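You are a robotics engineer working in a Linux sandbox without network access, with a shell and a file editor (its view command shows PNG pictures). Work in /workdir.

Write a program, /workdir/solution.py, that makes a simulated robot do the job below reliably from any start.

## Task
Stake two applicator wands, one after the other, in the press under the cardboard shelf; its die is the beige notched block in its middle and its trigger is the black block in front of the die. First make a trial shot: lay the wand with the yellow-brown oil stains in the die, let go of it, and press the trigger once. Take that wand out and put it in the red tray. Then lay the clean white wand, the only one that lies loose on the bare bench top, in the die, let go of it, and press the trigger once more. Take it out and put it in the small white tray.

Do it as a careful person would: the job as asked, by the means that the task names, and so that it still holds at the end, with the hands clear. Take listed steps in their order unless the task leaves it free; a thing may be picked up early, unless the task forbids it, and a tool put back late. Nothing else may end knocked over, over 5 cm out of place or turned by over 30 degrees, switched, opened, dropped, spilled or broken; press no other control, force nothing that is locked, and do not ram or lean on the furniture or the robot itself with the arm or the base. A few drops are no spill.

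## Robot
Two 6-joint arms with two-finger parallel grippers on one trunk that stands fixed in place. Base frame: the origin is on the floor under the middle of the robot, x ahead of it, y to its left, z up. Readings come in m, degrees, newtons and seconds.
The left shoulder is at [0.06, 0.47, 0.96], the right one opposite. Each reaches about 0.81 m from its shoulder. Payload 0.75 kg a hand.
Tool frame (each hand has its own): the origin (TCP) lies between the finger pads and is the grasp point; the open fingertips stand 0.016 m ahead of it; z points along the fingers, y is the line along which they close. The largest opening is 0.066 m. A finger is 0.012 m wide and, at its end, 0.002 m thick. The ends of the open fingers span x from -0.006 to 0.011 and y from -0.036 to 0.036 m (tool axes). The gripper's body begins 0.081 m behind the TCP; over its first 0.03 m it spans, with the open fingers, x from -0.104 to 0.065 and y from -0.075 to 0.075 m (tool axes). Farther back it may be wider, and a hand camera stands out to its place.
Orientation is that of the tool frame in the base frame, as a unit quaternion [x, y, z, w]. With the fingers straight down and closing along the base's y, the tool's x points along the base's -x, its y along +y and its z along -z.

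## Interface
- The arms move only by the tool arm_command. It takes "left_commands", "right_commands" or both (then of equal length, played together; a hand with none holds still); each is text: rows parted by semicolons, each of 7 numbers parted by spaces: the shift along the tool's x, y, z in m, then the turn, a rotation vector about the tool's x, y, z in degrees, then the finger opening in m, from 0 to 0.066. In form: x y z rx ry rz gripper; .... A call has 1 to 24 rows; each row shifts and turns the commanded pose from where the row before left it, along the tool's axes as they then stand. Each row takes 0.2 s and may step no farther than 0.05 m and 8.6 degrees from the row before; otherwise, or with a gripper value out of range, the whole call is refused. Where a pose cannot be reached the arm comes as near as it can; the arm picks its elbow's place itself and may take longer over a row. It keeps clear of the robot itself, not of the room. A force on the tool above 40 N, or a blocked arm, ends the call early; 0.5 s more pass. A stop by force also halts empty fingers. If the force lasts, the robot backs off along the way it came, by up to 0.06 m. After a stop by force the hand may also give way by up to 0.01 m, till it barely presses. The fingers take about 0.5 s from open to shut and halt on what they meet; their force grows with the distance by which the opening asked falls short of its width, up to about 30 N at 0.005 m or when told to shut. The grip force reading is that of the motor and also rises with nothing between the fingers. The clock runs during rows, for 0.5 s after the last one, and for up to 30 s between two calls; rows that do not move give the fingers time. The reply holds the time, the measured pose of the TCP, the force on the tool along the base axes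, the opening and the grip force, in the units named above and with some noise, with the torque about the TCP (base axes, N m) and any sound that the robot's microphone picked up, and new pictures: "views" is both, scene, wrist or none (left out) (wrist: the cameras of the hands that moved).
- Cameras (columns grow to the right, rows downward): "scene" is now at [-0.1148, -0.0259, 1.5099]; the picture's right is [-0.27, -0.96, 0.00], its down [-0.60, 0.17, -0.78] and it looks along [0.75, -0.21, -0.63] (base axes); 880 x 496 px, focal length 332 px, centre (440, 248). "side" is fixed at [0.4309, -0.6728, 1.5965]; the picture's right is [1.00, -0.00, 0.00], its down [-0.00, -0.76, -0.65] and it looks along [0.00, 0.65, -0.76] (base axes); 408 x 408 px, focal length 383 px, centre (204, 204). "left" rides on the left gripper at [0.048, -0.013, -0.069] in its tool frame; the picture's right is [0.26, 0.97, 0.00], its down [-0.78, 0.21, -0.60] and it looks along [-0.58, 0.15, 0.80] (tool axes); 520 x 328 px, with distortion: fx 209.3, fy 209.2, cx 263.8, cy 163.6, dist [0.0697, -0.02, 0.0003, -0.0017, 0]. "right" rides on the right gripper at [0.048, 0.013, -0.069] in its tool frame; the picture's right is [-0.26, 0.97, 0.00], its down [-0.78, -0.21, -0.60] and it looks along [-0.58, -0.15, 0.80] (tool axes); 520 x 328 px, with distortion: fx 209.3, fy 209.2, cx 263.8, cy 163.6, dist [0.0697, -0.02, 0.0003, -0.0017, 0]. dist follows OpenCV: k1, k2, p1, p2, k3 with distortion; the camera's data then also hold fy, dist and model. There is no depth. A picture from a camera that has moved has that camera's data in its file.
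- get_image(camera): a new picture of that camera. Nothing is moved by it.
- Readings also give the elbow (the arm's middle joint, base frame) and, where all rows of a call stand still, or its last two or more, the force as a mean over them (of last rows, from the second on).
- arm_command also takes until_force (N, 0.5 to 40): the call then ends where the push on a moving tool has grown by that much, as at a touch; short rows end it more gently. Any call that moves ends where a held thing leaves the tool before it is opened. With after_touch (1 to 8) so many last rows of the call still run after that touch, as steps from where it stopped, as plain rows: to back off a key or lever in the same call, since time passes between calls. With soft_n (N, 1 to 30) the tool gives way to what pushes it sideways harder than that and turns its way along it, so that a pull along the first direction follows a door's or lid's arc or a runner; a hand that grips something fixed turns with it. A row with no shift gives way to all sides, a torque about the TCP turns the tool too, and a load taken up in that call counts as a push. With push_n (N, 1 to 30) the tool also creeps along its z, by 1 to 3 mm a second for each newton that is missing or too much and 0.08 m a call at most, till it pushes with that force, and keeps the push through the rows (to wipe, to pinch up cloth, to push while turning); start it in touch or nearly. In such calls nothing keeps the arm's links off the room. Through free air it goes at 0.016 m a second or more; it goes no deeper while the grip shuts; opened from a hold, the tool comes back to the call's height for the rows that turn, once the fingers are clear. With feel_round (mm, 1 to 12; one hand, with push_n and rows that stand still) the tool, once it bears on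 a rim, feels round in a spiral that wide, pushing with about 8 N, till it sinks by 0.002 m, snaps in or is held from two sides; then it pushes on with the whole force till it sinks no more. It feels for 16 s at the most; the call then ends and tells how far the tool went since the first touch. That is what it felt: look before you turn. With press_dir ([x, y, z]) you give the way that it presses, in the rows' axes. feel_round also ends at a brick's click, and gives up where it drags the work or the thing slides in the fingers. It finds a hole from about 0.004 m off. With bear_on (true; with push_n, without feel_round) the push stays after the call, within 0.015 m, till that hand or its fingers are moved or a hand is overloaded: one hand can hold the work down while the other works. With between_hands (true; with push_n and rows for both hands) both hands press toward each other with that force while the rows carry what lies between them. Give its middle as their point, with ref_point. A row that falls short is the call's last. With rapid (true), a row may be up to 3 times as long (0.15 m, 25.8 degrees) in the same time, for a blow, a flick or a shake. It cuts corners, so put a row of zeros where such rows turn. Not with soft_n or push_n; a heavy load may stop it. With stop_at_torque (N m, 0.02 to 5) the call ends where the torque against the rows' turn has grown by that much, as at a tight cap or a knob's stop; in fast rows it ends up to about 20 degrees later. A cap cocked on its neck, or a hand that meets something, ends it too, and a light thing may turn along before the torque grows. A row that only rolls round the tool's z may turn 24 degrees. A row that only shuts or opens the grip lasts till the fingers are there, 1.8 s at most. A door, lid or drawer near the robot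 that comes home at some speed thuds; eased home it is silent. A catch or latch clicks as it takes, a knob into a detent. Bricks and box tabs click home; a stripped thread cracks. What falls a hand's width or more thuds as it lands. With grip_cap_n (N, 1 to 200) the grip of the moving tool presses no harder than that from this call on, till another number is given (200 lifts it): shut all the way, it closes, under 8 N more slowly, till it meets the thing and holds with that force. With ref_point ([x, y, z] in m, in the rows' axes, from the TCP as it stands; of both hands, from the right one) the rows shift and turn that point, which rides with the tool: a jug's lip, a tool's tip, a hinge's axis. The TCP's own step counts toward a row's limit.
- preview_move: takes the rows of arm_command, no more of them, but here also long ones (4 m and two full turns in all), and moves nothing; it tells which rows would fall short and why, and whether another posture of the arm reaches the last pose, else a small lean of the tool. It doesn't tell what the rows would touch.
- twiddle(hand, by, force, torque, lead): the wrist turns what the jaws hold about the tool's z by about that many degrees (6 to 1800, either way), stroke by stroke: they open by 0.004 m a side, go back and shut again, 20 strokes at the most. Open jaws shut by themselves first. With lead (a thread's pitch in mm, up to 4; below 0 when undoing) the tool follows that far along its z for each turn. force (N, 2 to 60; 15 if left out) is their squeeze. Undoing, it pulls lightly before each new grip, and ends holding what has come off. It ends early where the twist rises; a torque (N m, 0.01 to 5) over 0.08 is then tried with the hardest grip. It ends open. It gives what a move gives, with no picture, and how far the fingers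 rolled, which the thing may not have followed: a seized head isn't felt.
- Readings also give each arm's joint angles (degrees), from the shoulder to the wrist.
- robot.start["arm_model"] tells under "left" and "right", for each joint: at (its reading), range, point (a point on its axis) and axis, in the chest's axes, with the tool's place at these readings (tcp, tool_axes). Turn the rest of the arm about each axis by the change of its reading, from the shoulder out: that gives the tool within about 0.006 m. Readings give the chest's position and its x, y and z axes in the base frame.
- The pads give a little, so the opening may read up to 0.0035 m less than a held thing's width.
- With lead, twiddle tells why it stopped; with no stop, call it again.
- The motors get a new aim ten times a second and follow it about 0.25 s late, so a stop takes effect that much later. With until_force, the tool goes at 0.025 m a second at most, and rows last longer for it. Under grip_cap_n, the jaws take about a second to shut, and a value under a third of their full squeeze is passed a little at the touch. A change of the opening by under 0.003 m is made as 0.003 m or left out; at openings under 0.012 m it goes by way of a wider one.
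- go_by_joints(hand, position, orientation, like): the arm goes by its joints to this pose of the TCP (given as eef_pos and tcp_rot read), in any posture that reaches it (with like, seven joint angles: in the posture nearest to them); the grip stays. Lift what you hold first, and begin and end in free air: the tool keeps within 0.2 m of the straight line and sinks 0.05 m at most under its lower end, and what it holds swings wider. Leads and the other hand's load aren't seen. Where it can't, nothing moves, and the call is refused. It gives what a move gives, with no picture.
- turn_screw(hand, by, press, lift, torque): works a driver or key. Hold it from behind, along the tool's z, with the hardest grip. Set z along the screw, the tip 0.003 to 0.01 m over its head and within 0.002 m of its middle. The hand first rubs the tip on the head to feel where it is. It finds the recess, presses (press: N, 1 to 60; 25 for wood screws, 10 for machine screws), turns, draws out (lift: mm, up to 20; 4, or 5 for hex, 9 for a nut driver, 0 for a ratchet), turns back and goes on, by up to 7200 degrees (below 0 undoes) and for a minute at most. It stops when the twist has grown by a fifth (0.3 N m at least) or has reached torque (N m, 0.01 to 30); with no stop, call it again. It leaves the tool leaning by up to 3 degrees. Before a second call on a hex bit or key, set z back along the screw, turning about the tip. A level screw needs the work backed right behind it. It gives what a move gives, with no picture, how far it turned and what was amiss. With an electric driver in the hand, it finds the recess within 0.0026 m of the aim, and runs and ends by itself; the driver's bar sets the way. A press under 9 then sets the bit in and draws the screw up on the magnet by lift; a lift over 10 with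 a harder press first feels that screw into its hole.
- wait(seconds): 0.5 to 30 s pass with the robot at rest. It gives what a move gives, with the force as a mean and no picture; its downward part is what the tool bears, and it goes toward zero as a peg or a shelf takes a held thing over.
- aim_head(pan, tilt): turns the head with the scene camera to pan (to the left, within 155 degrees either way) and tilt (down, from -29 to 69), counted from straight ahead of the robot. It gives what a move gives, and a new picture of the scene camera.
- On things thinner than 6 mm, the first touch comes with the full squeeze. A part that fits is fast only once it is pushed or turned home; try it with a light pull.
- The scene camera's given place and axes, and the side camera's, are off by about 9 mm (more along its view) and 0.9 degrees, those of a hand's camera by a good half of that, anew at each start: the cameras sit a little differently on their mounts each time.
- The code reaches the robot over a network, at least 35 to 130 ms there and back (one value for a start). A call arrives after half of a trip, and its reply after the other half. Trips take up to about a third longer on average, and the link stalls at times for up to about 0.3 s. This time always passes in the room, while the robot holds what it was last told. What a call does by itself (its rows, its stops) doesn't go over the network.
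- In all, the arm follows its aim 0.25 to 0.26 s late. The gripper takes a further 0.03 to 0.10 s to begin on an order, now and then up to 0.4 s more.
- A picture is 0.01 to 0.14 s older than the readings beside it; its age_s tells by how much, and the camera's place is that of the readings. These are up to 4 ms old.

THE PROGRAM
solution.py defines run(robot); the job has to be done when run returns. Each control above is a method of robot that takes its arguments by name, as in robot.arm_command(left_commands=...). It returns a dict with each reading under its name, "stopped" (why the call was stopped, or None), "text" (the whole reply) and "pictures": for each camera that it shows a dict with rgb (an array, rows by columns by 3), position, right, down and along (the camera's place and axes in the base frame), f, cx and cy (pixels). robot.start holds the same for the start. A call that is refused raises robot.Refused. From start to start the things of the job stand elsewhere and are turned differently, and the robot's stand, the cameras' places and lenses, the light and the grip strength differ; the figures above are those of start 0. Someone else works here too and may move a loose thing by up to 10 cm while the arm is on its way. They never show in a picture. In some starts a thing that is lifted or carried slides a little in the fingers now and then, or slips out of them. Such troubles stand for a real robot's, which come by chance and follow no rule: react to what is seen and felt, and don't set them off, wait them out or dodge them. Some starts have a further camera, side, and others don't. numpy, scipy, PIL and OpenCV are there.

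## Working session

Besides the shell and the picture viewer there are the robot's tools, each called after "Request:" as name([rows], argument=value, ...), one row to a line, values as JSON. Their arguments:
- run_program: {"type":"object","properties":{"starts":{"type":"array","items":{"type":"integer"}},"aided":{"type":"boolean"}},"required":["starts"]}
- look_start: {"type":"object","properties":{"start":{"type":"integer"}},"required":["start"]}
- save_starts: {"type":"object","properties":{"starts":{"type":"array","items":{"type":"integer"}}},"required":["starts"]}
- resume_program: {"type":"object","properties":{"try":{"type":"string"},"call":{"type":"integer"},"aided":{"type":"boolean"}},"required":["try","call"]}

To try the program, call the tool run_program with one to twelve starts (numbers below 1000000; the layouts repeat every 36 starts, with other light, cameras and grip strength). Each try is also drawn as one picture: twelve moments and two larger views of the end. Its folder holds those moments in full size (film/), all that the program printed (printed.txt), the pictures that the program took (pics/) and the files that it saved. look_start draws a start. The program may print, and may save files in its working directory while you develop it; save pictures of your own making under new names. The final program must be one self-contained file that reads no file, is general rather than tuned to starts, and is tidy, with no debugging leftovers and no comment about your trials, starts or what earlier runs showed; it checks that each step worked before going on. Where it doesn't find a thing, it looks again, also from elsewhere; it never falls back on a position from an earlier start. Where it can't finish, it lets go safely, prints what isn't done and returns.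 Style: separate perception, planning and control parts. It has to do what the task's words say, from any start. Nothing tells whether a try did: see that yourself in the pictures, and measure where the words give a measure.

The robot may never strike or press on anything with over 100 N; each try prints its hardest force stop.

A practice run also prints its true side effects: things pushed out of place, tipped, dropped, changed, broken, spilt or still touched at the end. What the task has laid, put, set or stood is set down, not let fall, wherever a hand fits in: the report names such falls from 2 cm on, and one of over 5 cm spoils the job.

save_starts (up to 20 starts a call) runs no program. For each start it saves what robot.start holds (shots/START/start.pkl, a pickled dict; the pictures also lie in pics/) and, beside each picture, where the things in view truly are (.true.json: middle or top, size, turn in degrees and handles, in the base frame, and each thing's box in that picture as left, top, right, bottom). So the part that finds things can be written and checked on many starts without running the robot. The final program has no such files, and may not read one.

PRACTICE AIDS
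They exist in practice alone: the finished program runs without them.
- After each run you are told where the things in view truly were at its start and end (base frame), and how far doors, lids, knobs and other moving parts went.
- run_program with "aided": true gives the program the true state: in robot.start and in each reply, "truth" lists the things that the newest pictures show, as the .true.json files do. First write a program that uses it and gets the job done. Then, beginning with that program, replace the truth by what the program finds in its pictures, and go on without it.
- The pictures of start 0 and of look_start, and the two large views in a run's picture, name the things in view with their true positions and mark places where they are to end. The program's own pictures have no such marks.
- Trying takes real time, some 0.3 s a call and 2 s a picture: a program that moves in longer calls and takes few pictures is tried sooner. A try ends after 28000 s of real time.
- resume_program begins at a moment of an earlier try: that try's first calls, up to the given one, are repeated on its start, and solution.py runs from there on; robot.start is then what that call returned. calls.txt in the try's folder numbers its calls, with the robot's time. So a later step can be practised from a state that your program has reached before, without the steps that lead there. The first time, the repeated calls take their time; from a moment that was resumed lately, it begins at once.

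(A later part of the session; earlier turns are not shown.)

```bash
cd /workdir && ls && wc -l src/* && cat mk.sh && cat src/4_control*
```

```text
b2.py
ba0.py
ba1.py
ba2.py
body.py
ck.py
core0.py
crop.py
dev.py
devwrap.py
dv.py
endv.py
exp1.py
exp2.py
exp20.py
exp21.py
exp3.py
exp30.py
exp31.py
exp32.py
exp33.py
exp34.py
exp4.py
final_w10.py
fing.py
fr.py
jl.py
kin.py
lib0.py
lib1.py
mk.sh
mkres.py
mkset2.py
mont.py
pics
pl.py
pv.py
pw.py
relabel.py
runs
seq.py
shots
solution.py
src
src_bak_w10
src_bak_w11a
src_bak_w8
src_bak_w9
start0
t1.py
t10.py
t11.py
t12.py
t13.py
t14.py
t15.py
t16.py
t17.py
t18.py
t19.py
t2.py
t20.py
t21.py
t22.py
t23.py
t24.py
t25.py
t26.py
t27.py
t28.py
t29.py
t3.py
t30.py
t31.py
t32.py
t33.py
t34.py
t35.py
t36.py
t37.py
t38.py
t39.py
t4.py
t40.py
t41.py
t42.py
t43.py
t44.py
t45.py
t46.py
t47.py
t48.py
t49.py
t5.py
t50.py
t51.py
t52.py
t53.py
t54.py
t55.py
t56.py
t57.py
t58.py
t59.py
t6.py
t60.py
t61.py
t62.py
t63.py
t64.py
t65.py
t66.py
t67.py
t68.py
t69.py
t7.py
t70.py
t71.py
t72.py
t73.py
t74.py
t75.py
t76.py
t77.py
t78.py
t79.py
t8.py
t9.py
tmp
tools_dump.py
tri.py
v1.py
  154 src/1_geometry.py
  543 src/2_perception.py
  328 src/3_planning.py
  111 src/4_control.py
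  451 src/5_task.py
 1587 total
#!/bin/bash
cd /workdir; cat src/[1-5]_*.py > solution.py; [ "$1" = final ] || cat devwrap.py >> solution.py; [ -n "$2" ] && cat $2 >> solution.py; python3 -c "import solution" && python3 -m pyflakes solution.py 2>/dev/null; wc -l solution.py


# ======================================================================================
# Control
# ======================================================================================
SHOULDER_JOINT, ELBOW = 1, 2
BRACE = 0.25 * DEG  # taken off the shoulder's lead, this keeps the arm from sagging
RESTING_LEAD = DEG * np.array([0, -0.7, 0.1, 0, -0.2, 0])  # with this, no joint is about to slip
GRIP_FORCE = 12


def slack(joints):
    """How far each joint's command must lead for it to move forth, and for it to move back."""
    lifting = -2.95 + 0.0145 * joints[ELBOW] / DEG  # a straighter arm weighs more on the shoulder
    return DEG * np.array([[0.1, 0.4, 0.15, 0.15, 0.15, 0.15], [-0.1, lifting, -0.35, -0.15, -0.15, -0.15]])


class Arm:
    """Moves one arm through joint readings, leading each joint by what its friction takes."""

    def __init__(self, robot, side):
        self.robot, self.side = robot, side
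        self.reply = robot.start
        self.command = read_pose(self.reply, side)
        self.opening = WIDE_OPEN
        self.clicks = 0  # heard, and not yet accounted for

    @property
    def joints(self):
        return inverse(self.side, read_pose(self.reply, self.side))

    @property
    def gap(self):
        return self.reply[self.side + "_opening"]

    def play(self, aims, **options):
        """Command these poses in turn. Tells whether the arm ran through without a stop."""
        rows = []
        for aim in aims:
            whole = step_of(inv(self.command) @ aim)
            for left in range(1 + int(max(norm(whole[:3]) / 0.045, norm(whole[3:]) / (8.2 * DEG))), 0, -1):
                step = step_of(inv(self.command) @ aim) / left
                self.command = self.command @ nudge(step)
                rows.append(" ".join(f"{value:.6f}" for value in (*step[:3], *step[3:] / DEG, self.opening)))
        for first in range(0, len(rows), 24):
            self.reply = self.robot.arm_command(**{self.side + "_commands": "; ".join(rows[first:first + 24])},
                                                **options)
            self.clicks += any(line.startswith("heard") and "click" in line
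                               for line in self.reply["text"].splitlines())
            if self.reply["stopped"] or "out of reach" in self.reply["text"]:
                self.command = read_pose(self.reply, self.side)
                return False
        return True

    def follow(self, path):
        """Go through these joint readings."""
        here = self.joints
        lead = inverse(self.side, self.command) - here
        aims = []
        for joints in path:
            forth, back = joints > here + 0.1 * DEG, joints < here - 0.1 * DEG
            lead = np.select([forth, back], slack(joints), lead)
            aims.append(forward(self.side, joints + lead))
            here = np.where(forth | back, joints, here)
        return self.play(aims + aims[-1:])

    def creep(self, due, goal, braced=False):
        """A short step between two joint readings that also makes up for the arm's miss of the first.

        No joint is given a new lead, so none overshoots. The elbow, which would need long moves
        for small misses, leaves its share of the miss to the other joints. If the step is braced,
        the shoulder stays where it is.
        """
        miss = due - self.joints
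        there = inv(forward(self.side, due))
        effects = np.array([step_of(there @ forward(self.side, due + step)) / 1e-5
                            for step in np.eye(6) * 1e-5]).T * np.repeat([1.0, 0.03], 3)[:, None]
        shares = np.linalg.lstsq(np.delete(effects, ELBOW, 1), effects[:, ELBOW], rcond=None)[0]
        step = goal - due + miss + np.insert(shares, ELBOW, -1) * miss[ELBOW]
        if braced:
            step[SHOULDER_JOINT] = -BRACE
        start = inverse(self.side, self.command)
        aims = [forward(self.side, start + step * share) for share in (0.5, 1, 1)]
        return self.play(aims)

    def settle(self):
        """Take the lead off the joints, or else the fingers' motion would shake them on by a millimetre or two."""
        self.play([forward(self.side, self.joints + RESTING_LEAD)])

    def lift_off(self, height):
        """Raise the hand by the shoulder alone. With its slack taken up, the hand cannot dip as it sets off."""
        joints, command = self.joints, inverse(self.side, self.command)
        goal = forward(self.side, joints)[2, 3] + height
        command[SHOULDER_JOINT] = min(command[SHOULDER_JOINT], (joints + slack(joints)[1])[SHOULDER_JOINT])
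        for _ in range(10):
            self.play([forward(self.side, command)] * 3)
            if read_pose(self.reply, self.side)[2, 3] > goal:
                break
            command[SHOULDER_JOINT] -= 0.3 * DEG

    def set_fingers(self, opening):
        self.opening = opening
        return self.play([self.command] * 4, grip_cap_n=GRIP_FORCE)

    def picture(self, takes):
        """The exposure varies and glare hides white things, so this is the least glaring of some takes."""
        views = []
        while len(views) < takes and all(view.glare.mean() > 0.03 for view in views):
            self.play([self.command], views="wrist")
            views.append(View(self.reply, self.side))
        return min(views, key=lambda view: view.glare.mean())
```

```bash
cd /workdir && cat src/5_task*
```

```text
# ======================================================================================
# The job
# ======================================================================================
TRIES = 4

# Stands for looking: x, distance outward, z, yaw, pitch and roll (degrees), as for the left hand.
PRESS_STANDS = [(0.43, 0.04, 0.96, 0, 38, -10), (0.46, 0.07, 0.97, 0, 40, -10),  # in the base frame
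                (0.42, -0.02, 0.96, 0, 38, -20), (0.44, 0.12, 0.98, 0, 42, 0)]
TRAY_STANDS = [(0.04, 0.39, 0.20, 15, 38), (-0.02, 0.46, 0.22, 25, 38), (-0.03, 0.30, 0.22, 0, 38),
               (0.04, 0.44, 0.22, 40, 38), (-0.08, 0.39, 0.20, 15, 38), (0.02, 0.32, 0.24, 5, 45),
               (-0.09, 0.45, 0.20, 30, 38), (0.02, 0.42, 0.14, 15, 45)]
WAND_STANDS = [(-0.04, 0.31, 0.13, 5, 35), (-0.03, 0.38, 0.15, 15, 35), (-0.05, 0.25, 0.12, 0, 40),
               (0.03, 0.41, 0.17, 15, 38), (-0.06, 0.15, 0.13, 0, 35), (-0.06, 0.03, 0.13, 0, 35, -14)]


class Setback(Exception):
    """A step did not work; the job may try it again."""


class Hand:
    """One arm with its camera and its skills. Poses are in the station frame."""

    def __init__(self, robot, side):
        self.side = side
        self.arm = Arm(robot, side)
        self.estimator = Estimator(side, robot.start)
        self.observer = Observer(self.estimator)
        self.planner = Planner(self.estimator)
        self.outward = self.planner.outward
        self.holding = False
        self.at_work = False
        self.view = self.tray_place = None

    @property
    def tool(self):
        return self.estimator.tool(self.arm.joints)

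    @property
    def hold(self):
        return self.estimator.pose(HELD) if self.holding else None

    def pose(self, x, outward, z, yaw=0, pitch=35, roll=0):
        """A tool pose given for the left hand, and mirrored for the right one."""
        return frame(attitude(self.outward * yaw * DEG, pitch * DEG, self.outward * roll * DEG),
                     (x, self.outward * outward, z))

    def need(self, plan, purpose):
        if plan is None:
            raise Setback(f"the {self.side} hand has no way to {purpose}")
        return plan

    def stance_at(self, wand, hold):
        return self.need(self.planner.taking_stance(wand, hold), "get at the wand")

    # ---- moving ----
    def check_hold(self):
        if self.holding and self.arm.gap < 3 * MM:
            self.holding = False
            raise Setback("the wand slipped out of the fingers")

    def move(self, plan_path):
        """Follow a path. Friction alone can stop the arm, so it tries anew unless stopped twice at one place."""
        stops = []
        while len(stops) < TRIES and (len(stops) < 2 or norm(stops[-1] - stops[-2]) > 5 * MM):
            ran_through = self.arm.follow([self.estimator.joints(pose) for pose in plan_path()])
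            self.check_hold()
            if ran_through:
                return
            stops.append(self.tool[:3, 3])
        raise Setback(f"the {self.side} arm was stopped: {self.arm.reply['stopped'] or 'out of reach'}")

    def travel(self, goal):
        self.move(lambda: self.need(self.planner.route(self.tool, goal, self.arm.gap, self.hold), "pass"))

    def slide(self, goal):
        self.move(lambda: self.planner.segment(self.tool, goal, 10 * MM))

    def swing(self, goal):
        """Move high above the bench; the goal is in the base frame."""
        self.move(lambda: self.planner.segment(self.tool, inv(self.estimator.pose(STATION)) @ goal))

    def sink(self, goal, way=UP, tolerance=1.5 * MM):
        """Come down on a pose from this way in ever shorter steps, growing more lenient if it takes long."""
        if norm(step_of(inv(self.tool) @ goal)[3:]) > 5 * DEG:
            self.slide(backed(goal, max(self.tool[2, 3] - goal[2, 3], 15 * MM), way))
        for grace in MM * np.array([0, 0, 0, 0.3, 0.6, 0.9, 1.2]):
            height = self.tool[2, 3] - goal[2, 3]
            due, low = backed(goal, height, way), height < MM + grace
            if low and norm(due[:2, 3] - self.tool[:2, 3]) < tolerance + grace:
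                break
            aim = backed(goal, min(height, max(height - 2 * MM, 0) / 3), way)
            self.arm.creep(self.estimator.joints(due), self.estimator.joints(aim), braced=low)
            self.check_hold()
        miss = self.tool[:3, 3] - goal[:3, 3]
        if miss[2] > 4 * MM or norm(miss[:2]) > 3 * tolerance + 2 * MM:
            raise Setback(f"the {self.side} hand did not get to its place")

    def rise(self, way=None):
        if way is None:
            way = UP if self.holding else way_out(self.tool)
        goal = backed(self.tool, HOVER, way)
        self.arm.lift_off(1.5 * MM)
        self.slide(goal)

    def set_fingers(self, opening):
        for _ in range(TRIES):
            if self.arm.set_fingers(opening):
                break
        self.check_hold()

    def park(self):
        self.swing(frame(attitude(self.outward * np.pi), (0.30, self.outward * 0.40, 1.08)))

    def withdraw(self):
        if self.at_work:
            self.travel(self.pose(-0.15, 0.3, 0.25, 10, 20))

    # ---- looking ----
    def look(self, takes=8):
        self.view = self.arm.picture(takes)
        self.check_hold()
        self.observer.take_in(self.view, self.holding)
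        return self.view

    def survey(self, stands, shape=None, place=None):
        """Pictures from those of the stands that are free, first those that show this shape best."""
        goals = [self.pose(*stand) for stand in stands]
        if place is not None:
            mount = self.estimator.pose(MOUNT)
            goals.sort(key=lambda goal: -self.view.share(shape, inv(goal @ mount) @ place))
        for goal in goals:
            if self.planner.reaches(goal) and self.planner.hand_room(goal, self.arm.gap) > 10 * MM:
                self.travel(goal)
                yield self.look()

    def find_press(self, expected):
        self.swing(self.pose(0.38, 0.22, 1.0, 0, 25))
        for stand in PRESS_STANDS:
            self.swing(self.pose(*stand))
            view, unknowing = self.look(), self.estimator.snapshot()
            if self.observer.find_press(view, expected):
                seen = [self.view_die(*stand) for stand in ((-0.04, 0.0, 0.125), (-0.03, 0.05, 0.105))]
                if any(seen):
                    self.at_work = True
                    return
            self.estimator.keep(unknowing)
        raise Setback(f"the {self.side} hand's camera did not find the press")

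    def view_die(self, *stand):
        self.travel(self.planner.easiest(self.pose(*stand, 0, 35, -roll) for roll in range(6, 40, 4)))
        return self.observer.follow_press(self.look(), 12 * MM)

    def check_press(self, span, wand=None):
        view = self.look(takes=1)
        if not self.observer.follow_press(view, span, wand):
            raise Setback("the press is not to be seen where it was")
        return view

    def note_tray(self, tray, place):
        """Keep clear of the tray from now on, if it was seen. Tells whether it was."""
        if place is not None:
            self.tray_place = place
            self.planner.obstacles["tray"] = (place, tray_boxes(tray))
        return place is not None

    def find_tray(self, tray):
        for view in self.survey(TRAY_STANDS, tray, self.tray_place):
            if self.note_tray(tray, self.observer.find_tray(view, tray, (0.13, self.outward * 0.4, 0))):
                return
        raise Setback(f"the {tray.name} was not found")

    def find_wand(self, stained):
        for view in self.survey(WAND_STANDS):
            wand = self.observer.find_wand(view, self.tool[:2, 3] + (0.07, 0), stained)
            if wand is not None:
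                return lying(wand, 0)
        raise Setback("the wand was not found")

    def see_wand(self, view, span):
        wand = self.observer.follow_wand(view, span, 3 * DEG, shapes=(WAND, NEAR_WAND))
        if wand is None:
            raise Setback("the wand is not where it was")
        return wand

    def see_in_die(self):
        """The pose of a wand that lies in the die or askew on top of it, or None."""
        view = self.check_press(10 * MM, LAID)
        self.estimator.set(LYING, LAID, (4, 3, 0.3, 0.1, 0.3, 4))
        wand = self.observer.follow_wand(view, 12 * MM, 6 * DEG)
        if wand is not None and in_die(wand):
            return level(wand)
        return self.observer.follow_wand(view, 20 * MM, 30 * DEG, lying(LAID, -8 * DEG), 0.6)

    def measure_wand(self, wand, hold):
        """A loose wand's pose. Only pictures from two sides tell how it dips, and so how far off it is."""
        planes = []
        for stand in self.planner.side_stands(wand, self.stance_at(wand, hold)):
            self.travel(stand)
            sighting = self.observer.sight_wand(self.look(), wand)
            if sighting is None:
                raise Setback("the wand is not where it was")
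            wand = sighting[0]
            planes.append(sighting[1] / norm(sighting[1]))
        axis = np.cross(*planes)
        dip = -np.arctan(axis[2] / (axis @ level(wand)[:3, 0])) if norm(axis) > 0.1 else 0.0
        if dip > -4 * DEG:
            dip = WAND_LEAN * (dip > 0.4 * WAND_LEAN)
        self.estimator.set(LYING, lying(wand, dip), (6, 6, 0.3, 0.1, 0.2, 3))
        return self.see_wand(self.view, 10 * MM)

    # ---- handling ----
    def grasp(self, wand, hold, see):
        """From above a wand, come down round its cap, looking on the way, and lift it."""
        tool = off_trigger(self.stance_at(wand, hold), 3 * MM)
        self.set_fingers(GRIP_GAP)
        self.slide(backed(tool, 23 * MM, way_out(tool)))
        for height, tolerance in ((10 * MM, 2 * MM), (0, 1.5 * MM)):
            seen = see()
            tool, wand = seen @ inv(wand) @ tool, seen
            self.sink(backed(tool, height, way_out(tool)), way_out(tool), tolerance)
        self.arm.settle()
        with contextlib.suppress(Setback):  # the fingers may hide too much of it by now
            wand = see()
        x, _, z = (inv(hold) @ inv(self.tool) @ wand)[:3, 3]
        self.set_fingers(0.0)
        if not 1.75 * CAP_RADIUS < self.arm.gap < 2.3 * CAP_RADIUS:
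            raise Setback("the fingers missed the cap")
        self.estimator.set(HELD, hold @ shift(x, 0, z), np.ones(6))
        self.holding = True
        self.rise()
        self.look()

    def take_loose(self, wand, hold):
        self.grasp(self.measure_wand(wand, hold), hold, lambda: self.see_wand(self.look(), 6 * MM))

    def over_die(self):
        """Go to look at the die. Gives the pose of the wand in it, or None."""
        tool = self.stance_at(LAID, self.planner.taking_hold())
        self.travel(backed(tool, HOVER, way_out(tool)))
        return self.see_in_die()

    def take_from_die(self, wand):
        hold = self.planner.taking_hold()
        if not in_die(wand):
            wand = self.measure_wand(wand, hold)
        self.grasp(wand, hold, lambda: self.see_wand(self.check_press(4 * MM, wand), 4 * MM))

    def take_for_die(self, wand):
        """Take a loose wand, setting it down and taking it anew if it lies the wrong way round."""
        for _ in range(TRIES):
            holds = self.planner.laying_holds(wand)
            if holds:
                return self.take_loose(wand, holds[0])
            hold, spot = self.need(self.planner.set_down(wand, self.planner.all_holds(wand)), "turn the wand")
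            self.take_loose(wand, hold)
            wand = self.put_down(spot)
        raise Setback("the wand would not lie the right way round")

    def release(self, way=None):
        self.arm.settle()
        self.holding = False
        self.set_fingers(GUIDING_GAP)
        self.set_fingers(GRIP_GAP)
        if self.arm.gap < GRIP_GAP - 4 * MM:
            self.set_fingers(GRIP_GAP)
        self.rise(way)
        self.set_fingers(WIDE_OPEN)

    def lower(self, tool, way_in, way_off):
        """From above, set the held wand down with the tool at this pose. Gives where it should lie."""
        self.slide(backed(tool, 15 * MM, way_in))
        self.sink(tool, way_in, 3 * MM)
        wand = self.tool @ self.hold
        self.release(way_off)
        return lying(wand, 0)

    def put_down(self, spot):
        tool = self.need(self.planner.stance(spot, self.hold, -2 * MM), "set the wand down")
        self.travel(backed(tool, HOVER))
        return self.lower(tool, UP, way_out(tool))

    def lay_in_die(self):
        """Bring the wand down into the notch, slanting so that its tip ends at the back stop, and let go."""
        def stance(height):
            return backed(self.need(self.planner.laying_stance(self.hold), "reach the die"), height, slant)

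        slant = np.array([-0.25, 0.0, 1.0])
        self.travel(stance(HOVER))
        self.check_press(10 * MM)
        self.slide(stance(22 * MM))
        for height, tolerance in ((10 * MM, 1.5 * MM), (0, 1.2 * MM), (0, 1.2 * MM)):
            self.check_press(4 * MM)
            self.sink(stance(height), slant, tolerance)
        self.release()

    def press_trigger(self):
        """Push the trigger down with shut fingers, a step at a time, until it clicks."""
        touch = self.planner.trigger_stance()
        self.travel(backed(touch, HOVER))
        if self.see_in_die() is None:
            if self.over_die() is None:
                raise Setback("the wand is gone from the die")
            self.travel(backed(touch, HOVER))
        self.set_fingers(0.0)
        self.slide(backed(touch, 22 * MM))
        self.check_press(4 * MM, LAID)
        self.sink(backed(touch, 5 * MM), tolerance=2 * MM)
        for _ in range(18):
            if not self.arm.clicks:
                self.arm.play([shift(z=-1.5 * MM) @ self.arm.command] * 2)
        self.arm.lift_off(8 * MM)
        if not self.arm.clicks:
            raise Setback("the trigger did not click")

    def lay_in_tray(self, tray):
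        for _ in range(TRIES):
            self.find_tray(tray)
            place = self.tray_place
            tool = self.need(self.planner.tray_stance(tray, place, self.hold), f"get into the {tray.name}")
            way = way_back(tool)
            self.travel(backed(tool, HOVER, way))
            if self.note_tray(tray, self.observer.follow_tray(self.look(), tray, place)):
                return self.lower(shift(*self.tray_place[:3, 3] - place[:3, 3]) @ tool, way, way)
        raise Setback(f"the {tray.name} did not stay in its place")

    def lies_in_tray(self, tray, wand):
        for view in itertools.chain([self.look()], self.survey(TRAY_STANDS[:4], WAND, wand)):
            seen = self.observer.follow_wand(view, 25 * MM, 21 * DEG, wand)
            if seen is not None:
                self.find_tray(tray)
                return spare_in(tray, self.tray_place, seen) > 0
        return False

    def get_clear(self):
        """End up above the work with empty, open fingers; a held wand is set down on the bench."""
        if self.arm.opening < GRIP_GAP and self.arm.gap > 3 * MM and not self.holding:
            self.set_fingers(GRIP_GAP)
        if self.planner.hand_room(self.tool, WIDE_OPEN) < 15 * MM:
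            self.rise()
        if self.holding:
            self.put_down(self.need(self.planner.set_down(self.tool, [self.hold]), "set the wand down")[1])
        self.set_fingers(WIDE_OPEN)


class Staking:
    """One wand's way from the bench through the press to its tray."""

    def __init__(self, name, stained, tray, hand, presser):
        self.name, self.stained, self.tray, self.hand, self.presser = name, stained, tray, hand, presser
        self.may_be_in_die = self.done = False
        self.shots = 0

    def undone(self):
        steps = [(self.shots == 1, f"stake the {self.name} with one shot ({self.shots} heard)"),
                 (self.done, f"put the {self.name} in the {self.tray.name}")]
        return [step for done, step in steps if not done]

    def listen(self):
        """Count the clicks that the two hands have heard as this wand's shots. Tells whether there was one."""
        for arm in (self.hand.arm, self.presser.arm):
            self.shots, arm.clicks = self.shots + arm.clicks, 0
        return self.shots > 0

    def load(self):
        """Get the wand to lie in the die up to the back stop, and straight, lest the shot throw it out."""
        hand = self.hand
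        wand = hand.over_die() if self.may_be_in_die else None
        for _ in range(TRIES):
            if wand is None:
                hand.take_for_die(hand.find_wand(self.stained))
            elif in_die(wand, 2.3 * MM, 3.3 * DEG):
                return
            else:
                hand.take_from_die(wand)
            self.may_be_in_die = True
            hand.lay_in_die()
            wand = hand.see_in_die()
        if wand is None or not in_die(wand, 2.3 * MM):
            raise Setback("the wand would not lie right in the die")

    def shoot(self):
        if self.presser is not self.hand:
            self.hand.withdraw()
        try:
            self.presser.press_trigger()
        finally:
            self.presser.get_clear()
            if self.presser is not self.hand:
                self.presser.withdraw()

    def unload(self):
        hand = self.hand
        wand = hand.over_die()
        self.may_be_in_die = wand is not None
        if wand is None:
            wand = hand.find_wand(self.stained)
            if spare_in(self.tray, hand.tray_place, wand) > 0:
                return
            holds = hand.planner.laying_holds(wand) or hand.planner.all_holds(wand)
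            hand.take_loose(wand, hand.need(next(iter(holds), None), "get at the wand"))
        else:
            hand.take_from_die(wand)
        if not hand.lies_in_tray(self.tray, hand.lay_in_tray(self.tray)):
            raise Setback(f"the wand is not to be seen in the {self.tray.name}")

    def carry_out(self):
        hand = self.hand
        hand.find_press(shift(0.51, 0.0, 0.75))
        for _ in range(2 * TRIES):
            try:
                if not self.listen():
                    hand.find_tray(self.tray)
                    self.load()
                    if self.listen():
                        print(f"{self.name}: the trigger went off as the wand was laid, so it is not pressed again")
                    else:
                        self.shoot()
                if not self.done:
                    self.unload()
                    self.done = True
                return hand.withdraw()
            except Setback as setback:
                print(f"{self.name}: {setback}")
                hand.get_clear()
            finally:
                self.listen()
        if not self.shots or self.may_be_in_die and not self.done:
            raise Setback(f"the {self.name} did not get through the press")
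        with contextlib.suppress(Setback):
            hand.withdraw()


def run(robot):
    right, left = Hand(robot, "right"), Hand(robot, "left")
    stakings = [Staking("oil-stained wand", True, RED_TRAY, right, right),
                Staking("clean wand", False, WHITE_TRAY, left, right)]
    try:
        left.park()
        right.park()
        for staking in stakings:
            staking.carry_out()
    except (Setback, robot.Refused) as trouble:
        print(f"giving up: {trouble}")
        for hand in (right, left):
            with contextlib.suppress(Setback, robot.Refused):
                hand.get_clear()
                hand.withdraw()
    undone = [step for staking in stakings for step in staking.undone()]
    print("not done: " + "; ".join(undone) if undone else "both wands are staked and in their trays")
```

```bash
cd /workdir && cat src/3_planning* | head -330; cat exp33.py; cat exp34.py; cat t78.py
```

```text
# ======================================================================================
# Planning: grips, stances and routes that the arm reaches with room to spare
# ======================================================================================
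HAND_BODY = MM * np.array([[-20, 24, -75, 75, -103, -79], [24, 42, -46, 46, -102, -79],
                           [42, 66, -26, 26, -101, -77], [-125, -20, -27, 27, -140, -96],
                           [-40, 30, -33, 33, -230, -103]])
JOINT_RANGE = DEG * np.array([[-170, -85, 17, -170, 12, -171], [170, 80, 150, 170, 122, 171]])
EASY_ELBOW = 36 * DEG       # a straighter arm moves jerkily and misreads forces
FIELD_OF_VIEW = (1.1, 0.72)  # of a hand camera: half the width and height, for each unit of distance

# In the die the stem lies in the notch, the tip at the back stop and the cap on the trigger.
LAID = shift(BACK_STOP[0] - WAND_TIP, 0, TRIGGER[5] + CAP_RADIUS)
BUTTON = np.array([-11 * MM, -24 * MM, TRIGGER[5]])  # where the trigger is free beside the cap
GRIP_DEPTH = 4.5 * MM                                # of the fingertips below the cap's axis
GRIP_GAP = 26 * MM                                   # the fingers' opening round a cap
GUIDING_GAP = 20 * MM                                # at which they keep a cap from rolling off
SET_GAP = 2.5 * MM                                   # under a wand when it is let go
# A light touch fires the trigger, so the wand is let go with its stem in the notch and its cap raised.
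LAYING_GAP, LAYING_DIP = 6 * MM, 5 * DEG
HOVER = 45 * MM
UP = np.array([0.0, 0.0, 1.0])


def skin(box, spacing=15 * MM):
    """Points on the faces of a box."""
    ranges = box.reshape(3, 2)
    points = np.array(list(itertools.product(*(np.linspace(a, b, 2 + int((b - a) / spacing))
                                               for a, b in ranges))))
    return points[(points[..., None] == ranges).any((1, 2))]


HAND_SKIN = np.vstack([skin(box) for box in HAND_BODY])
WAND_SKIN = np.vstack(WAND.hulls())


@functools.lru_cache(maxsize=None)
def hand_points(opening):
    """Points on the hand, each with a margin that grows with its distance from the fingertips."""
    backs = MM * np.array([0, 3, 6, 10, 15, 20, 27, 35, 45, 55, 65, 80])
    fingers = np.vstack(FingerShape(opening).hulls(backs))
    fingers[:, 1] = fingers[:, 1].clip(-opening / 2 - 26 * MM, opening / 2 + 26 * MM)
    points = np.vstack([fingers, HAND_SKIN])
    return points, 0.08 * norm(points[:, [0, 2]] - (0, FINGER_END), axis=1)


def distances(points, pose, boxes, most=40 * MM):
    """How far each point is from the nearest box (below zero inside one)."""
    local = transform(inv(pose), points)
    boxes = boxes[((boxes[:, 0::2] < local.max(0) + most) & (boxes[:, 1::2] > local.min(0) - most)).all(1)]
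    outside = np.maximum(boxes[:, 0::2] - local[:, None], local[:, None] - boxes[:, 1::2])
    return (norm(outside.clip(0), axis=2) + outside.max(2).clip(max=0)).min(1, initial=most)


def tray_boxes(tray):
    (x, y), (u, v) = tray.half, tray.half - 5 * MM
    return np.array([[u, x, -y, y, 0, tray.level], [-x, -u, -y, y, 0, tray.level],
                     [-x, x, v, y, 0, tray.level], [-x, x, -y, -v, 0, tray.level],
                     [-x, x, -y, y, 0, TRAY_FLOOR]])


def spare_in(tray, place, wand):
    """How far a wand is within a tray's rim."""
    return (tray.half - np.abs(transform(inv(place) @ wand, WAND_SKIN)[:, :2])).min()


def in_die(wand, behind=12 * MM, askew=7 * DEG):
    """Whether a wand lies in the notch, at most that far behind the back stop and that much askew."""
    return (LAID[0, 3] - wand[0, 3] < behind and abs(transform(wand, (40 * MM, 0, 0))[1]) < 2.5 * MM
            and abs(heading(wand)) < askew and abs(dip_of(wand)) < 3 * DEG)


def hold_of(pitch, reverse=False):
    """A wand's pose in the tool when its cap is taken with the fingers leaning by pitch."""
    turn = attitude(0, pitch)
    spot = np.array([6 * MM * np.sin(pitch), 0, np.ptp(FINGER_SPAN) / 2 * abs(np.sin(pitch)) - GRIP_DEPTH])
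    return inv(frame(rot_z(np.pi * reverse)) @ frame(turn, spot - turn @ (np.mean(FINGER_SPAN), 0, FINGER_END)))


def resting(spot, dip, height):
    """A wand's pose at a spot with its tip dipped and its lowest point at this height."""
    wand = level(spot) @ frame(rot_y(dip))
    return shift(z=height - transform(wand, WAND_SKIN)[:, 2].min()) @ wand


def lying(wand, dip):
    """The pose of a wand at this spot and dip when its cap rests on what is under it."""
    wand = level(wand) @ frame(rot_y(dip))
    return shift(z=floor_under(wand[:3, 3]) - transform(wand, WAND.hulls()[0])[:, 2].min()) @ wand


def way_out(tool):
    """The shift, for each unit of height, that draws open fingers straight off a cap."""
    way = UP - tool[:3, 1] * tool[2, 1]
    return way / way[2]


def way_back(tool):
    """The shift, for each unit of height, that draws the hand back along its fingers."""
    return tool[:3, 2] / tool[2, 2]


def backed(tool, height, way=UP):
    return shift(*way * height) @ tool


def off_trigger(tool, gap):
    """The pose raised, by a little at most, to give open fingers this gap over the trigger."""
    room = distances(transform(tool, hand_points(GRIP_GAP)[0]), np.eye(4), TRIGGER[None]).min()
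    return backed(tool, np.clip(gap - room, 0, 3.3 * MM))


def within_range(joints, grace=0.0):
    return bool(((joints > JOINT_RANGE[0] - grace) & (joints < JOINT_RANGE[1] + grace)).all())


class Planner:
    """Plans for one arm. All poses are in the station frame."""

    def __init__(self, estimator):
        self.estimator = estimator
        self.outward = 1 if estimator.side == "left" else -1
        self.obstacles = {"workplace": (np.eye(4), WORKPLACE)}

    def reaches(self, tool):
        return within_range(self.estimator.joints(tool))

    def room(self, points, margins=0.0):
        return min((distances(points, *obstacle) - margins).min() for obstacle in self.obstacles.values())

    def hand_room(self, tool, opening=GRIP_GAP):
        points, margins = hand_points(round(opening, 3))
        return self.room(transform(tool, points), margins)

    def room_to_work(self, tool, least, ways):
        """The room for coming to this pose and leaving it by these ways; -1 unless over the least."""
        stages = [(tool, GRIP_GAP), (backed(tool, HOVER, ways[-1]), WIDE_OPEN),
                  (backed(tool, HOVER / 2, ways[0]), GRIP_GAP), (backed(tool, HOVER, ways[0]), GRIP_GAP)]
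        room, first = 1.0, self.estimator.joints(tool)
        for pose, opening in stages:
            joints = self.estimator.joints(pose)
            if not within_range(joints) or np.abs(joints - first).max() > 60 * DEG:
                return -1.0
            room = min(room, self.hand_room(pose, opening))
            if room <= least:
                return -1.0
        return room

    def easiest(self, tools):
        """The first of these poses that leaves the elbow well bent, else the best of them."""
        options = []
        for tool in tools:
            options.append((self.estimator.joints(tool)[2], tool))
            if options[-1][0] > EASY_ELBOW:
                break
        return max(options, key=lambda option: option[0], default=(0, None))[1]

    def stance(self, wand, hold, least_room=0.0, most_roll=30):
        """The tool's pose with little roll round a wand at which it can come down and rise again."""
        tools = (wand @ frame(rot_x(roll * DEG)) @ inv(hold)
                 for roll in sorted(range(-most_roll, most_roll + 1, 2), key=abs))
        return self.easiest(tool for tool in tools if self.room_to_work(tool, least_room, (UP, way_out(tool))) > -1)

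    def taking_stance(self, wand, hold):
        """The stance for taking a wand: with the most room, or on the die squarer if that eases the reach."""
        if wand[2, 3] > TRIGGER[5]:
            skew = np.clip(heading(wand), -5 * DEG, 5 * DEG)
            tools = (self.stance(wand @ frame(rot_z(-share * skew)), hold, -6 * MM) for share in (0, 0.5, 1))
            return self.easiest(tool for tool in tools if tool is not None)
        tools = (self.stance(wand, hold, room * MM) for room in (2, 0, -3, -6))
        return next((tool for tool in tools if tool is not None), None)

    def die_pitches(self):
        """The leans of the fingers with which this arm reaches the die best."""
        costs = {}
        for pitch in DEG * np.array([35, 30, 40, 25, 20]):
            tool = self.stance(LAID, hold_of(pitch), -8 * MM)
            if tool is not None:
                costs[pitch] = max(abs(tool[2, 1]), 0.1) + max(EASY_ELBOW - self.estimator.joints(tool)[2], 0)
        return [pitch for pitch, cost in costs.items() if cost < min(costs.values()) + 0.07]

    def laying_holds(self, wand):
        """The holds with which a loose wand can be both taken and laid in the die."""
        return self.holds_for(wand, np.add(self.die_pitches(), LAYING_DIP))

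    def laying_stance(self, hold):
        """The tool's pose for letting a wand go in the die.

        The cap slides out along the fingers, so the hand is swung round the notch till their ends are in line with it.
        """
        tool = self.stance(resting(LAID, LAYING_DIP, TRIGGER[5] + LAYING_GAP), hold, -6 * MM)
        if tool is None:
            return None
        notch = shift(DIE[0, :2].mean())
        x, y, _ = transform(inv(notch) @ tool, (FINGER_SPAN[0], 0, FINGER_END))
        return off_trigger(notch @ frame(rot_z(-np.arctan(y / x))) @ inv(notch) @ tool, 5.5 * MM)

    def taking_hold(self):
        return hold_of(self.die_pitches()[0])

    def trigger_stance(self):
        """The tool's pose with its shut fingers touching the trigger beside the cap."""
        corner = shift(-FINGER_SPAN[0], 0, -FINGER_END)
        return self.easiest(frame(attitude(0, 30 * DEG, -self.outward * roll * DEG), BUTTON) @ corner
                            for roll in range(4, 31, 2))

    def holds_for(self, wand, pitches, reverses=(False,), least_room=0.0, most_roll=12):
        """Those of the holds with which a loose wand can be taken."""
        holds = [hold_of(pitch, reverse) for pitch in pitches for reverse in reverses]
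        return [hold for hold in holds if self.stance(wand, hold, least_room, most_roll) is not None]

    def all_holds(self, wand):
        """All holds for a loose wand; those with little room only if there are no others."""
        pitches = DEG * np.array([10, 20, 0, -10, 30, 40, -20, 50, -30, -40])
        return (self.holds_for(wand, pitches, (False, True))
                or self.holds_for(wand, pitches, (False, True), -4 * MM, 30))

    def set_down(self, wand, holds):
        """One of the holds and a pose for letting a wand go where it can be taken anew for the die."""
        die_hold = hold_of(self.die_pitches()[0] + LAYING_DIP)
        for play, spot in itertools.product((10 * MM, 0), self.bench_spots(wand)):
            if all(self.stance(shift(y=y) @ spot, die_hold, 3 * MM, 0) is not None for y in {-play, play}):
                for dip, hold in itertools.product((0, -10, -20), holds):
                    pose = resting(spot, dip * DEG, SET_GAP)
                    if self.stance(pose, hold, 3 * MM, 8) is not None:
                        return hold, pose
        return None

    def bench_spots(self, wand):
        """Poses for a wand on the free bench beside the press, the handiest first."""
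        spots = [frame(rot_z(turn * DEG), (x, self.outward * y, CAP_RADIUS)) for turn in range(-75, 76, 15)
                 for x in (-0.025, -0.015, -0.005, 0.01, 0.025) for y in np.arange(0.27, 0.45, 0.015)]
        spots = [spot for spot in spots if self.room(transform(shift(z=0.018) @ spot, WAND_SKIN)) > 17 * MM]

        def cost(spot):
            after_rolling = spot[0, 3] - 0.04 * abs(spot[1, 0])
            return norm(spot[:2, 3] - wand[:2, 3]) + 0.03 * abs(heading(spot)) + 4 * max(-0.025 - after_rolling, 0)

        return sorted(spots, key=cost)

    def tray_stance(self, tray, place, hold):
        """The tool's pose for laying a held wand down in a tray: low, level, central and with room."""
        def crowding(wand):
            return np.interp(spare_in(tray, place, wand) / MM, (5, 10, 13, 20), (40, 22, 7, 0))

        options = []
        for dip, turn, ahead, aside in itertools.product(
                (0, 5, 10, 20, -10, -20), range(0, 360, 10), (-46, -40, -32, -26, -20, -12), range(-24, 25, 8)):
            spot = place @ frame(rot_z(turn * DEG)) @ shift(ahead * MM, aside * MM)
            wand = resting(spot, dip * DEG, TRAY_FLOOR + SET_GAP)
            if spare_in(tray, place, wand) > 5 * MM:
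                cost = max(0.4 * dip, -2 * dip) + 3 * abs(heading(wand)) + crowding(wand)
                options += [(cost + 0.2 * abs(roll) + 2.5 * lift, wand, roll, lift)
                            for roll in range(-32, 33, 8) for lift in ((0, 9, 15) if dip <= 0 else (0,))]
        best_cost, best = 120, None
        for cost, wand, roll, lift in sorted(options, key=lambda option: option[0]):
            if cost > best_cost:
                break
            tool = backed(wand @ frame(rot_x(roll * DEG)) @ inv(hold), lift * MM)
            if tool[2, 2] > -0.5:
                continue
            passing_rim = backed(wand, tray.level - TRAY_FLOOR - lift * MM, way_back(tool))
            cost += max(crowding(passing_rim) - crowding(wand), 0)
            joints = self.estimator.joints(tool)
            cost += max(EASY_ELBOW - joints[2], 0) / DEG
            cost += 10 * (self.outward * joints[5] < 0)  # the wrist must unwind
            least = max(5 - (best_cost - cost) / 3, -1)
            room = self.room_to_work(tool, least * MM, (way_back(tool),)) if least < 5 else -1
            if room > -1:
                best_cost, best = cost + 3 * max(5 - room / MM, 0), tool
        return best

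    def sees(self, tool, wand):
        """Whether the camera would have a wand's cap and half of its stem in its picture."""
        points = transform(inv(tool @ self.estimator.pose(MOUNT)) @ wand, WAND_SKIN[WAND_SKIN[:, 0] < WAND_TIP / 2])
        return bool((np.abs(points[:, :2]) < points[:, 2:] * FIELD_OF_VIEW).all())

    def side_stands(self, wand, tool):
        """Two free poses over this stance that are rolled to either side round the wand, and see it."""
        def stands(sign):
            for angle, height, way in itertools.product(
                    (16, 12, 8, 4, 0), HOVER * np.array([1, 1.3, 1.7]), (way_out(tool), way_back(tool))):
                stand = wand @ frame(rot_x(sign * angle * DEG)) @ inv(wand) @ backed(tool, height, way)
                if (self.reaches(stand) and abs(self.estimator.joints(stand)[5] - spin) < np.pi
                        and self.sees(stand, wand) and self.hand_room(stand, WIDE_OPEN) > 6 * MM):
                    yield stand

        spin = self.estimator.joints(tool)[5]
        return [next(stands(sign), backed(tool, HOVER, way_out(tool))) for sign in (1, -1)]

    def segment(self, start, goal, stride=0.025):
        """Poses on a straight line if the joints allow it, else on the arc that they make together."""
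        first, last = self.estimator.joints(start), self.estimator.joints(goal)
        count = int(max(norm(goal[:3, 3] - start[:3, 3]) / stride, np.abs(last - first).max() / (8 * DEG))) + 1
        arc = [self.estimator.tool(joints) for joints in np.linspace(first, last, count + 1)[1:]]
        line = [frame(pose[:3, :3], point)
                for pose, point in zip(arc, np.linspace(start[:3, 3], goal[:3, 3], count + 1)[1:])]
        joints = np.array([first] + [self.estimator.joints(pose) for pose in line])
        smooth = np.abs(np.diff(joints, axis=0)).max() < 25 * DEG and within_range(joints[1:-1], 3 * DEG)
        return line if smooth else arc

    def route(self, start, goal, opening, hold=None):
        """A way through free air: straight if that has room, else over raised and drawn back poses."""
        def room(tool):
            wand_room = 1.0 if hold is None else self.room(transform(tool @ hold, WAND_SKIN))
            return min(self.hand_room(tool, opening), wand_room)

        def shortfall(tool):
            wanted = min(12 * MM, *(gap + 0.2 * norm(tool[:3, 3] - end[:3, 3]) - 4 * MM for gap, end in ends))
            return (wanted - room(tool)) / max(wanted, 6 * MM)

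        def raised(tool, height, limit=1.0):
            return frame(tool[:3, :3], (min(tool[0, 3], limit), tool[1, 3], max(tool[2, 3], height)))

        ends = [(room(start), start), (room(goal), goal)]
        best = (1.0, None)
        heights, limits = (0.0, 0.095, 0.11, 0.14, 0.18, 0.24), (1.0, -0.02, -0.035, -0.05)
        for height, limit in [*itertools.product(heights, limits), *itertools.product(heights, (-0.09,))]:
            corners = [start, raised(start, height), raised(start, height, limit),
                       raised(goal, height, limit), raised(goal, height), goal]
            path = [pose for leg in zip(corners, corners[1:]) if not np.allclose(*leg)
                    for pose in self.segment(*leg)] or [goal]
            if within_range(np.array([self.estimator.joints(pose) for pose in path]), 4 * DEG):
                best = min(best, (max(map(shortfall, path)), path), key=lambda option: option[0])
                if best[0] <= 0:
                    break
        return best[1]

# ---- experiment: skew after a guided release ----
_S['g']=0
def _run(robot):
    right,left=Hand(robot,'right'),Hand(robot,'left'); left.park(); right.park()
    out=open('shots.txt','w'); msg=[]
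    for hand,stained,tray,N in ((right,True,RED_TRAY,4),(left,False,WHITE_TRAY,10)):
      _S['cur']=hand.side; hand.find_press(shift(0.51,0,0.75)); hand.find_tray(tray); wand=None; res=[]; fails=0
      while len(res)<N and fails<6:
        try:
            if wand is None: hand.take_for_die(hand.find_wand(stained))
            else: hand.take_from_die(wand)
            hand.lay_in_die(); wand=hand.see_in_die()
            res.append('lost' if wand is None else '%.1f/%.1f%s'%(heading(wand)/DEG,wand[1,3]/MM,'' if in_die(wand,2.3*MM) else '!'))
        except Setback as s:
            fails+=1; print('   setback',s); res.append('S'); N+=1
            try: hand.get_clear(); wand=hand.over_die()
            except Setback: break
      msg.append('%s r%.0f g%.1f: %s clicks %d'%(hand.side,np.arcsin(hand.tool[2,1])/DEG,_S['g']/MM,' '.join(res),hand.arm.clicks))
      if hand is right: hand.take_from_die(wand); hand.lay_in_tray(tray)
      hand.withdraw()
    _SUM.clear(); _SUM.extend(msg)

# ---- experiment: lays from the bench, left hand only ----
def _run(robot):
    right,left=Hand(robot,'right'),Hand(robot,'left'); left.park(); right.park(); hand=left
    _S['cur']=hand.side; hand.find_press(shift(0.51,0,0.75)); hand.find_tray(WHITE_TRAY); wand=None; res=[]; fails=0; N=8
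    while len(res)<N and fails<4:
        try:
            if wand is not None:
                hand.take_from_die(wand); hand.get_clear()
            hand.take_for_die(hand.find_wand(False))
            hand.lay_in_die(); wand=hand.see_in_die()
            res.append('lost' if wand is None else '%.1f/%.1f/%.1f%s'%(heading(wand)/DEG,wand[1,3]/MM,wand[0,3]/MM,'' if in_die(wand,2.3*MM) else '!'))
        except Setback as s:
            fails+=1; print('   setback',s); res.append('S'); N+=1
            try: hand.get_clear(); wand=hand.over_die()
            except Setback: break
    hand.withdraw()
    _SUM.clear(); _SUM.append('%s clicks %d'%(' '.join(res),hand.arm.clicks))
from dv import *
import re,os
for pat in sys.argv[1:]:
  for name,L,org,T in logs(pat):
    E={e['n']:e for e in L if 'r' in e}
    sec=None; out=[]
    for i,l in enumerate(T):
        if l.startswith('=='): sec=l
        m=re.match(r'\s+#(\d+) fingers -> ([\d.]+)',l)
        if m and 'take_from_die' in sec:
            n=int(m.group(1)); s=sec.split()[1]
            ly=[x for x in T[i-4:i] if 'intool' in x]; sk=[x for x in T[i-7:i] if 'sink' in x]
            if not ly or not sk: continue
            it=np.array(re.search(r'intool \[(.*?)\]',ly[-1]).group(1).split(),float); ez=float(re.search(r'err \[(.*?)\]',sk[-1]).group(1).split()[2]); r=re.search(r' r(-?\d+)\)',sk[-1]).group(1)
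            trig=[tr(E[k]['r'],'middle press trigger') for k in range(n-4,n+2)]; trig=[0 if t is None else t['now']*1000 for t in trig]
            dz=(E[n]['r'][s+'_eef_pos'][2]-E[n-2]['r'][s+'_eef_pos'][2])*1000
            if abs(int(r))>=int(os.environ.get('R',20)): out.append('r%s ez%+.1f y%.1f z%.1f dz%+.1f gap%s trig%.1f/%.1f'%(r,ez,it[1],it[2],dz,m.group(2),max(trig[:4]),max(trig[4:])))
    if out: print(name,*out,sep='\n   ')
```

```bash
cd /workdir && diff src_bak_w10/4_control.py src/4_control.py; diff src_bak_w10/5_task.py src/5_task.py
```

```text
7a8
> RESTING_LEAD = DEG * np.array([0, -0.7, 0.1, 0, -0.2, 0])  # with this, no joint is about to slip
83a85,88
> 
>     def settle(self):
>         """Take the lead off the joints, or else the fingers' motion would shake them on by a millimetre or two."""
>         self.play([forward(self.side, self.joints + RESTING_LEAD)])
182c182
<         wand = self.observer.follow_wand(view, span, 3 * DEG)
---
>         wand = self.observer.follow_wand(view, span, 3 * DEG, shapes=(WAND, NEAR_WAND))
222a223
>         self.arm.settle()
260a262
>         self.arm.settle()
261a264
>         self.set_fingers(GUIDING_GAP)
364c367
<         """Get the wand to lie in the die, right up to the back stop, where the pins meet its stem."""
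---
>         """Get the wand to lie in the die up to the back stop, and straight, lest the shot throw it out."""
370c373
<             elif in_die(wand, 2.3 * MM):
---
>             elif in_die(wand, 2.3 * MM, 3.3 * DEG):
```

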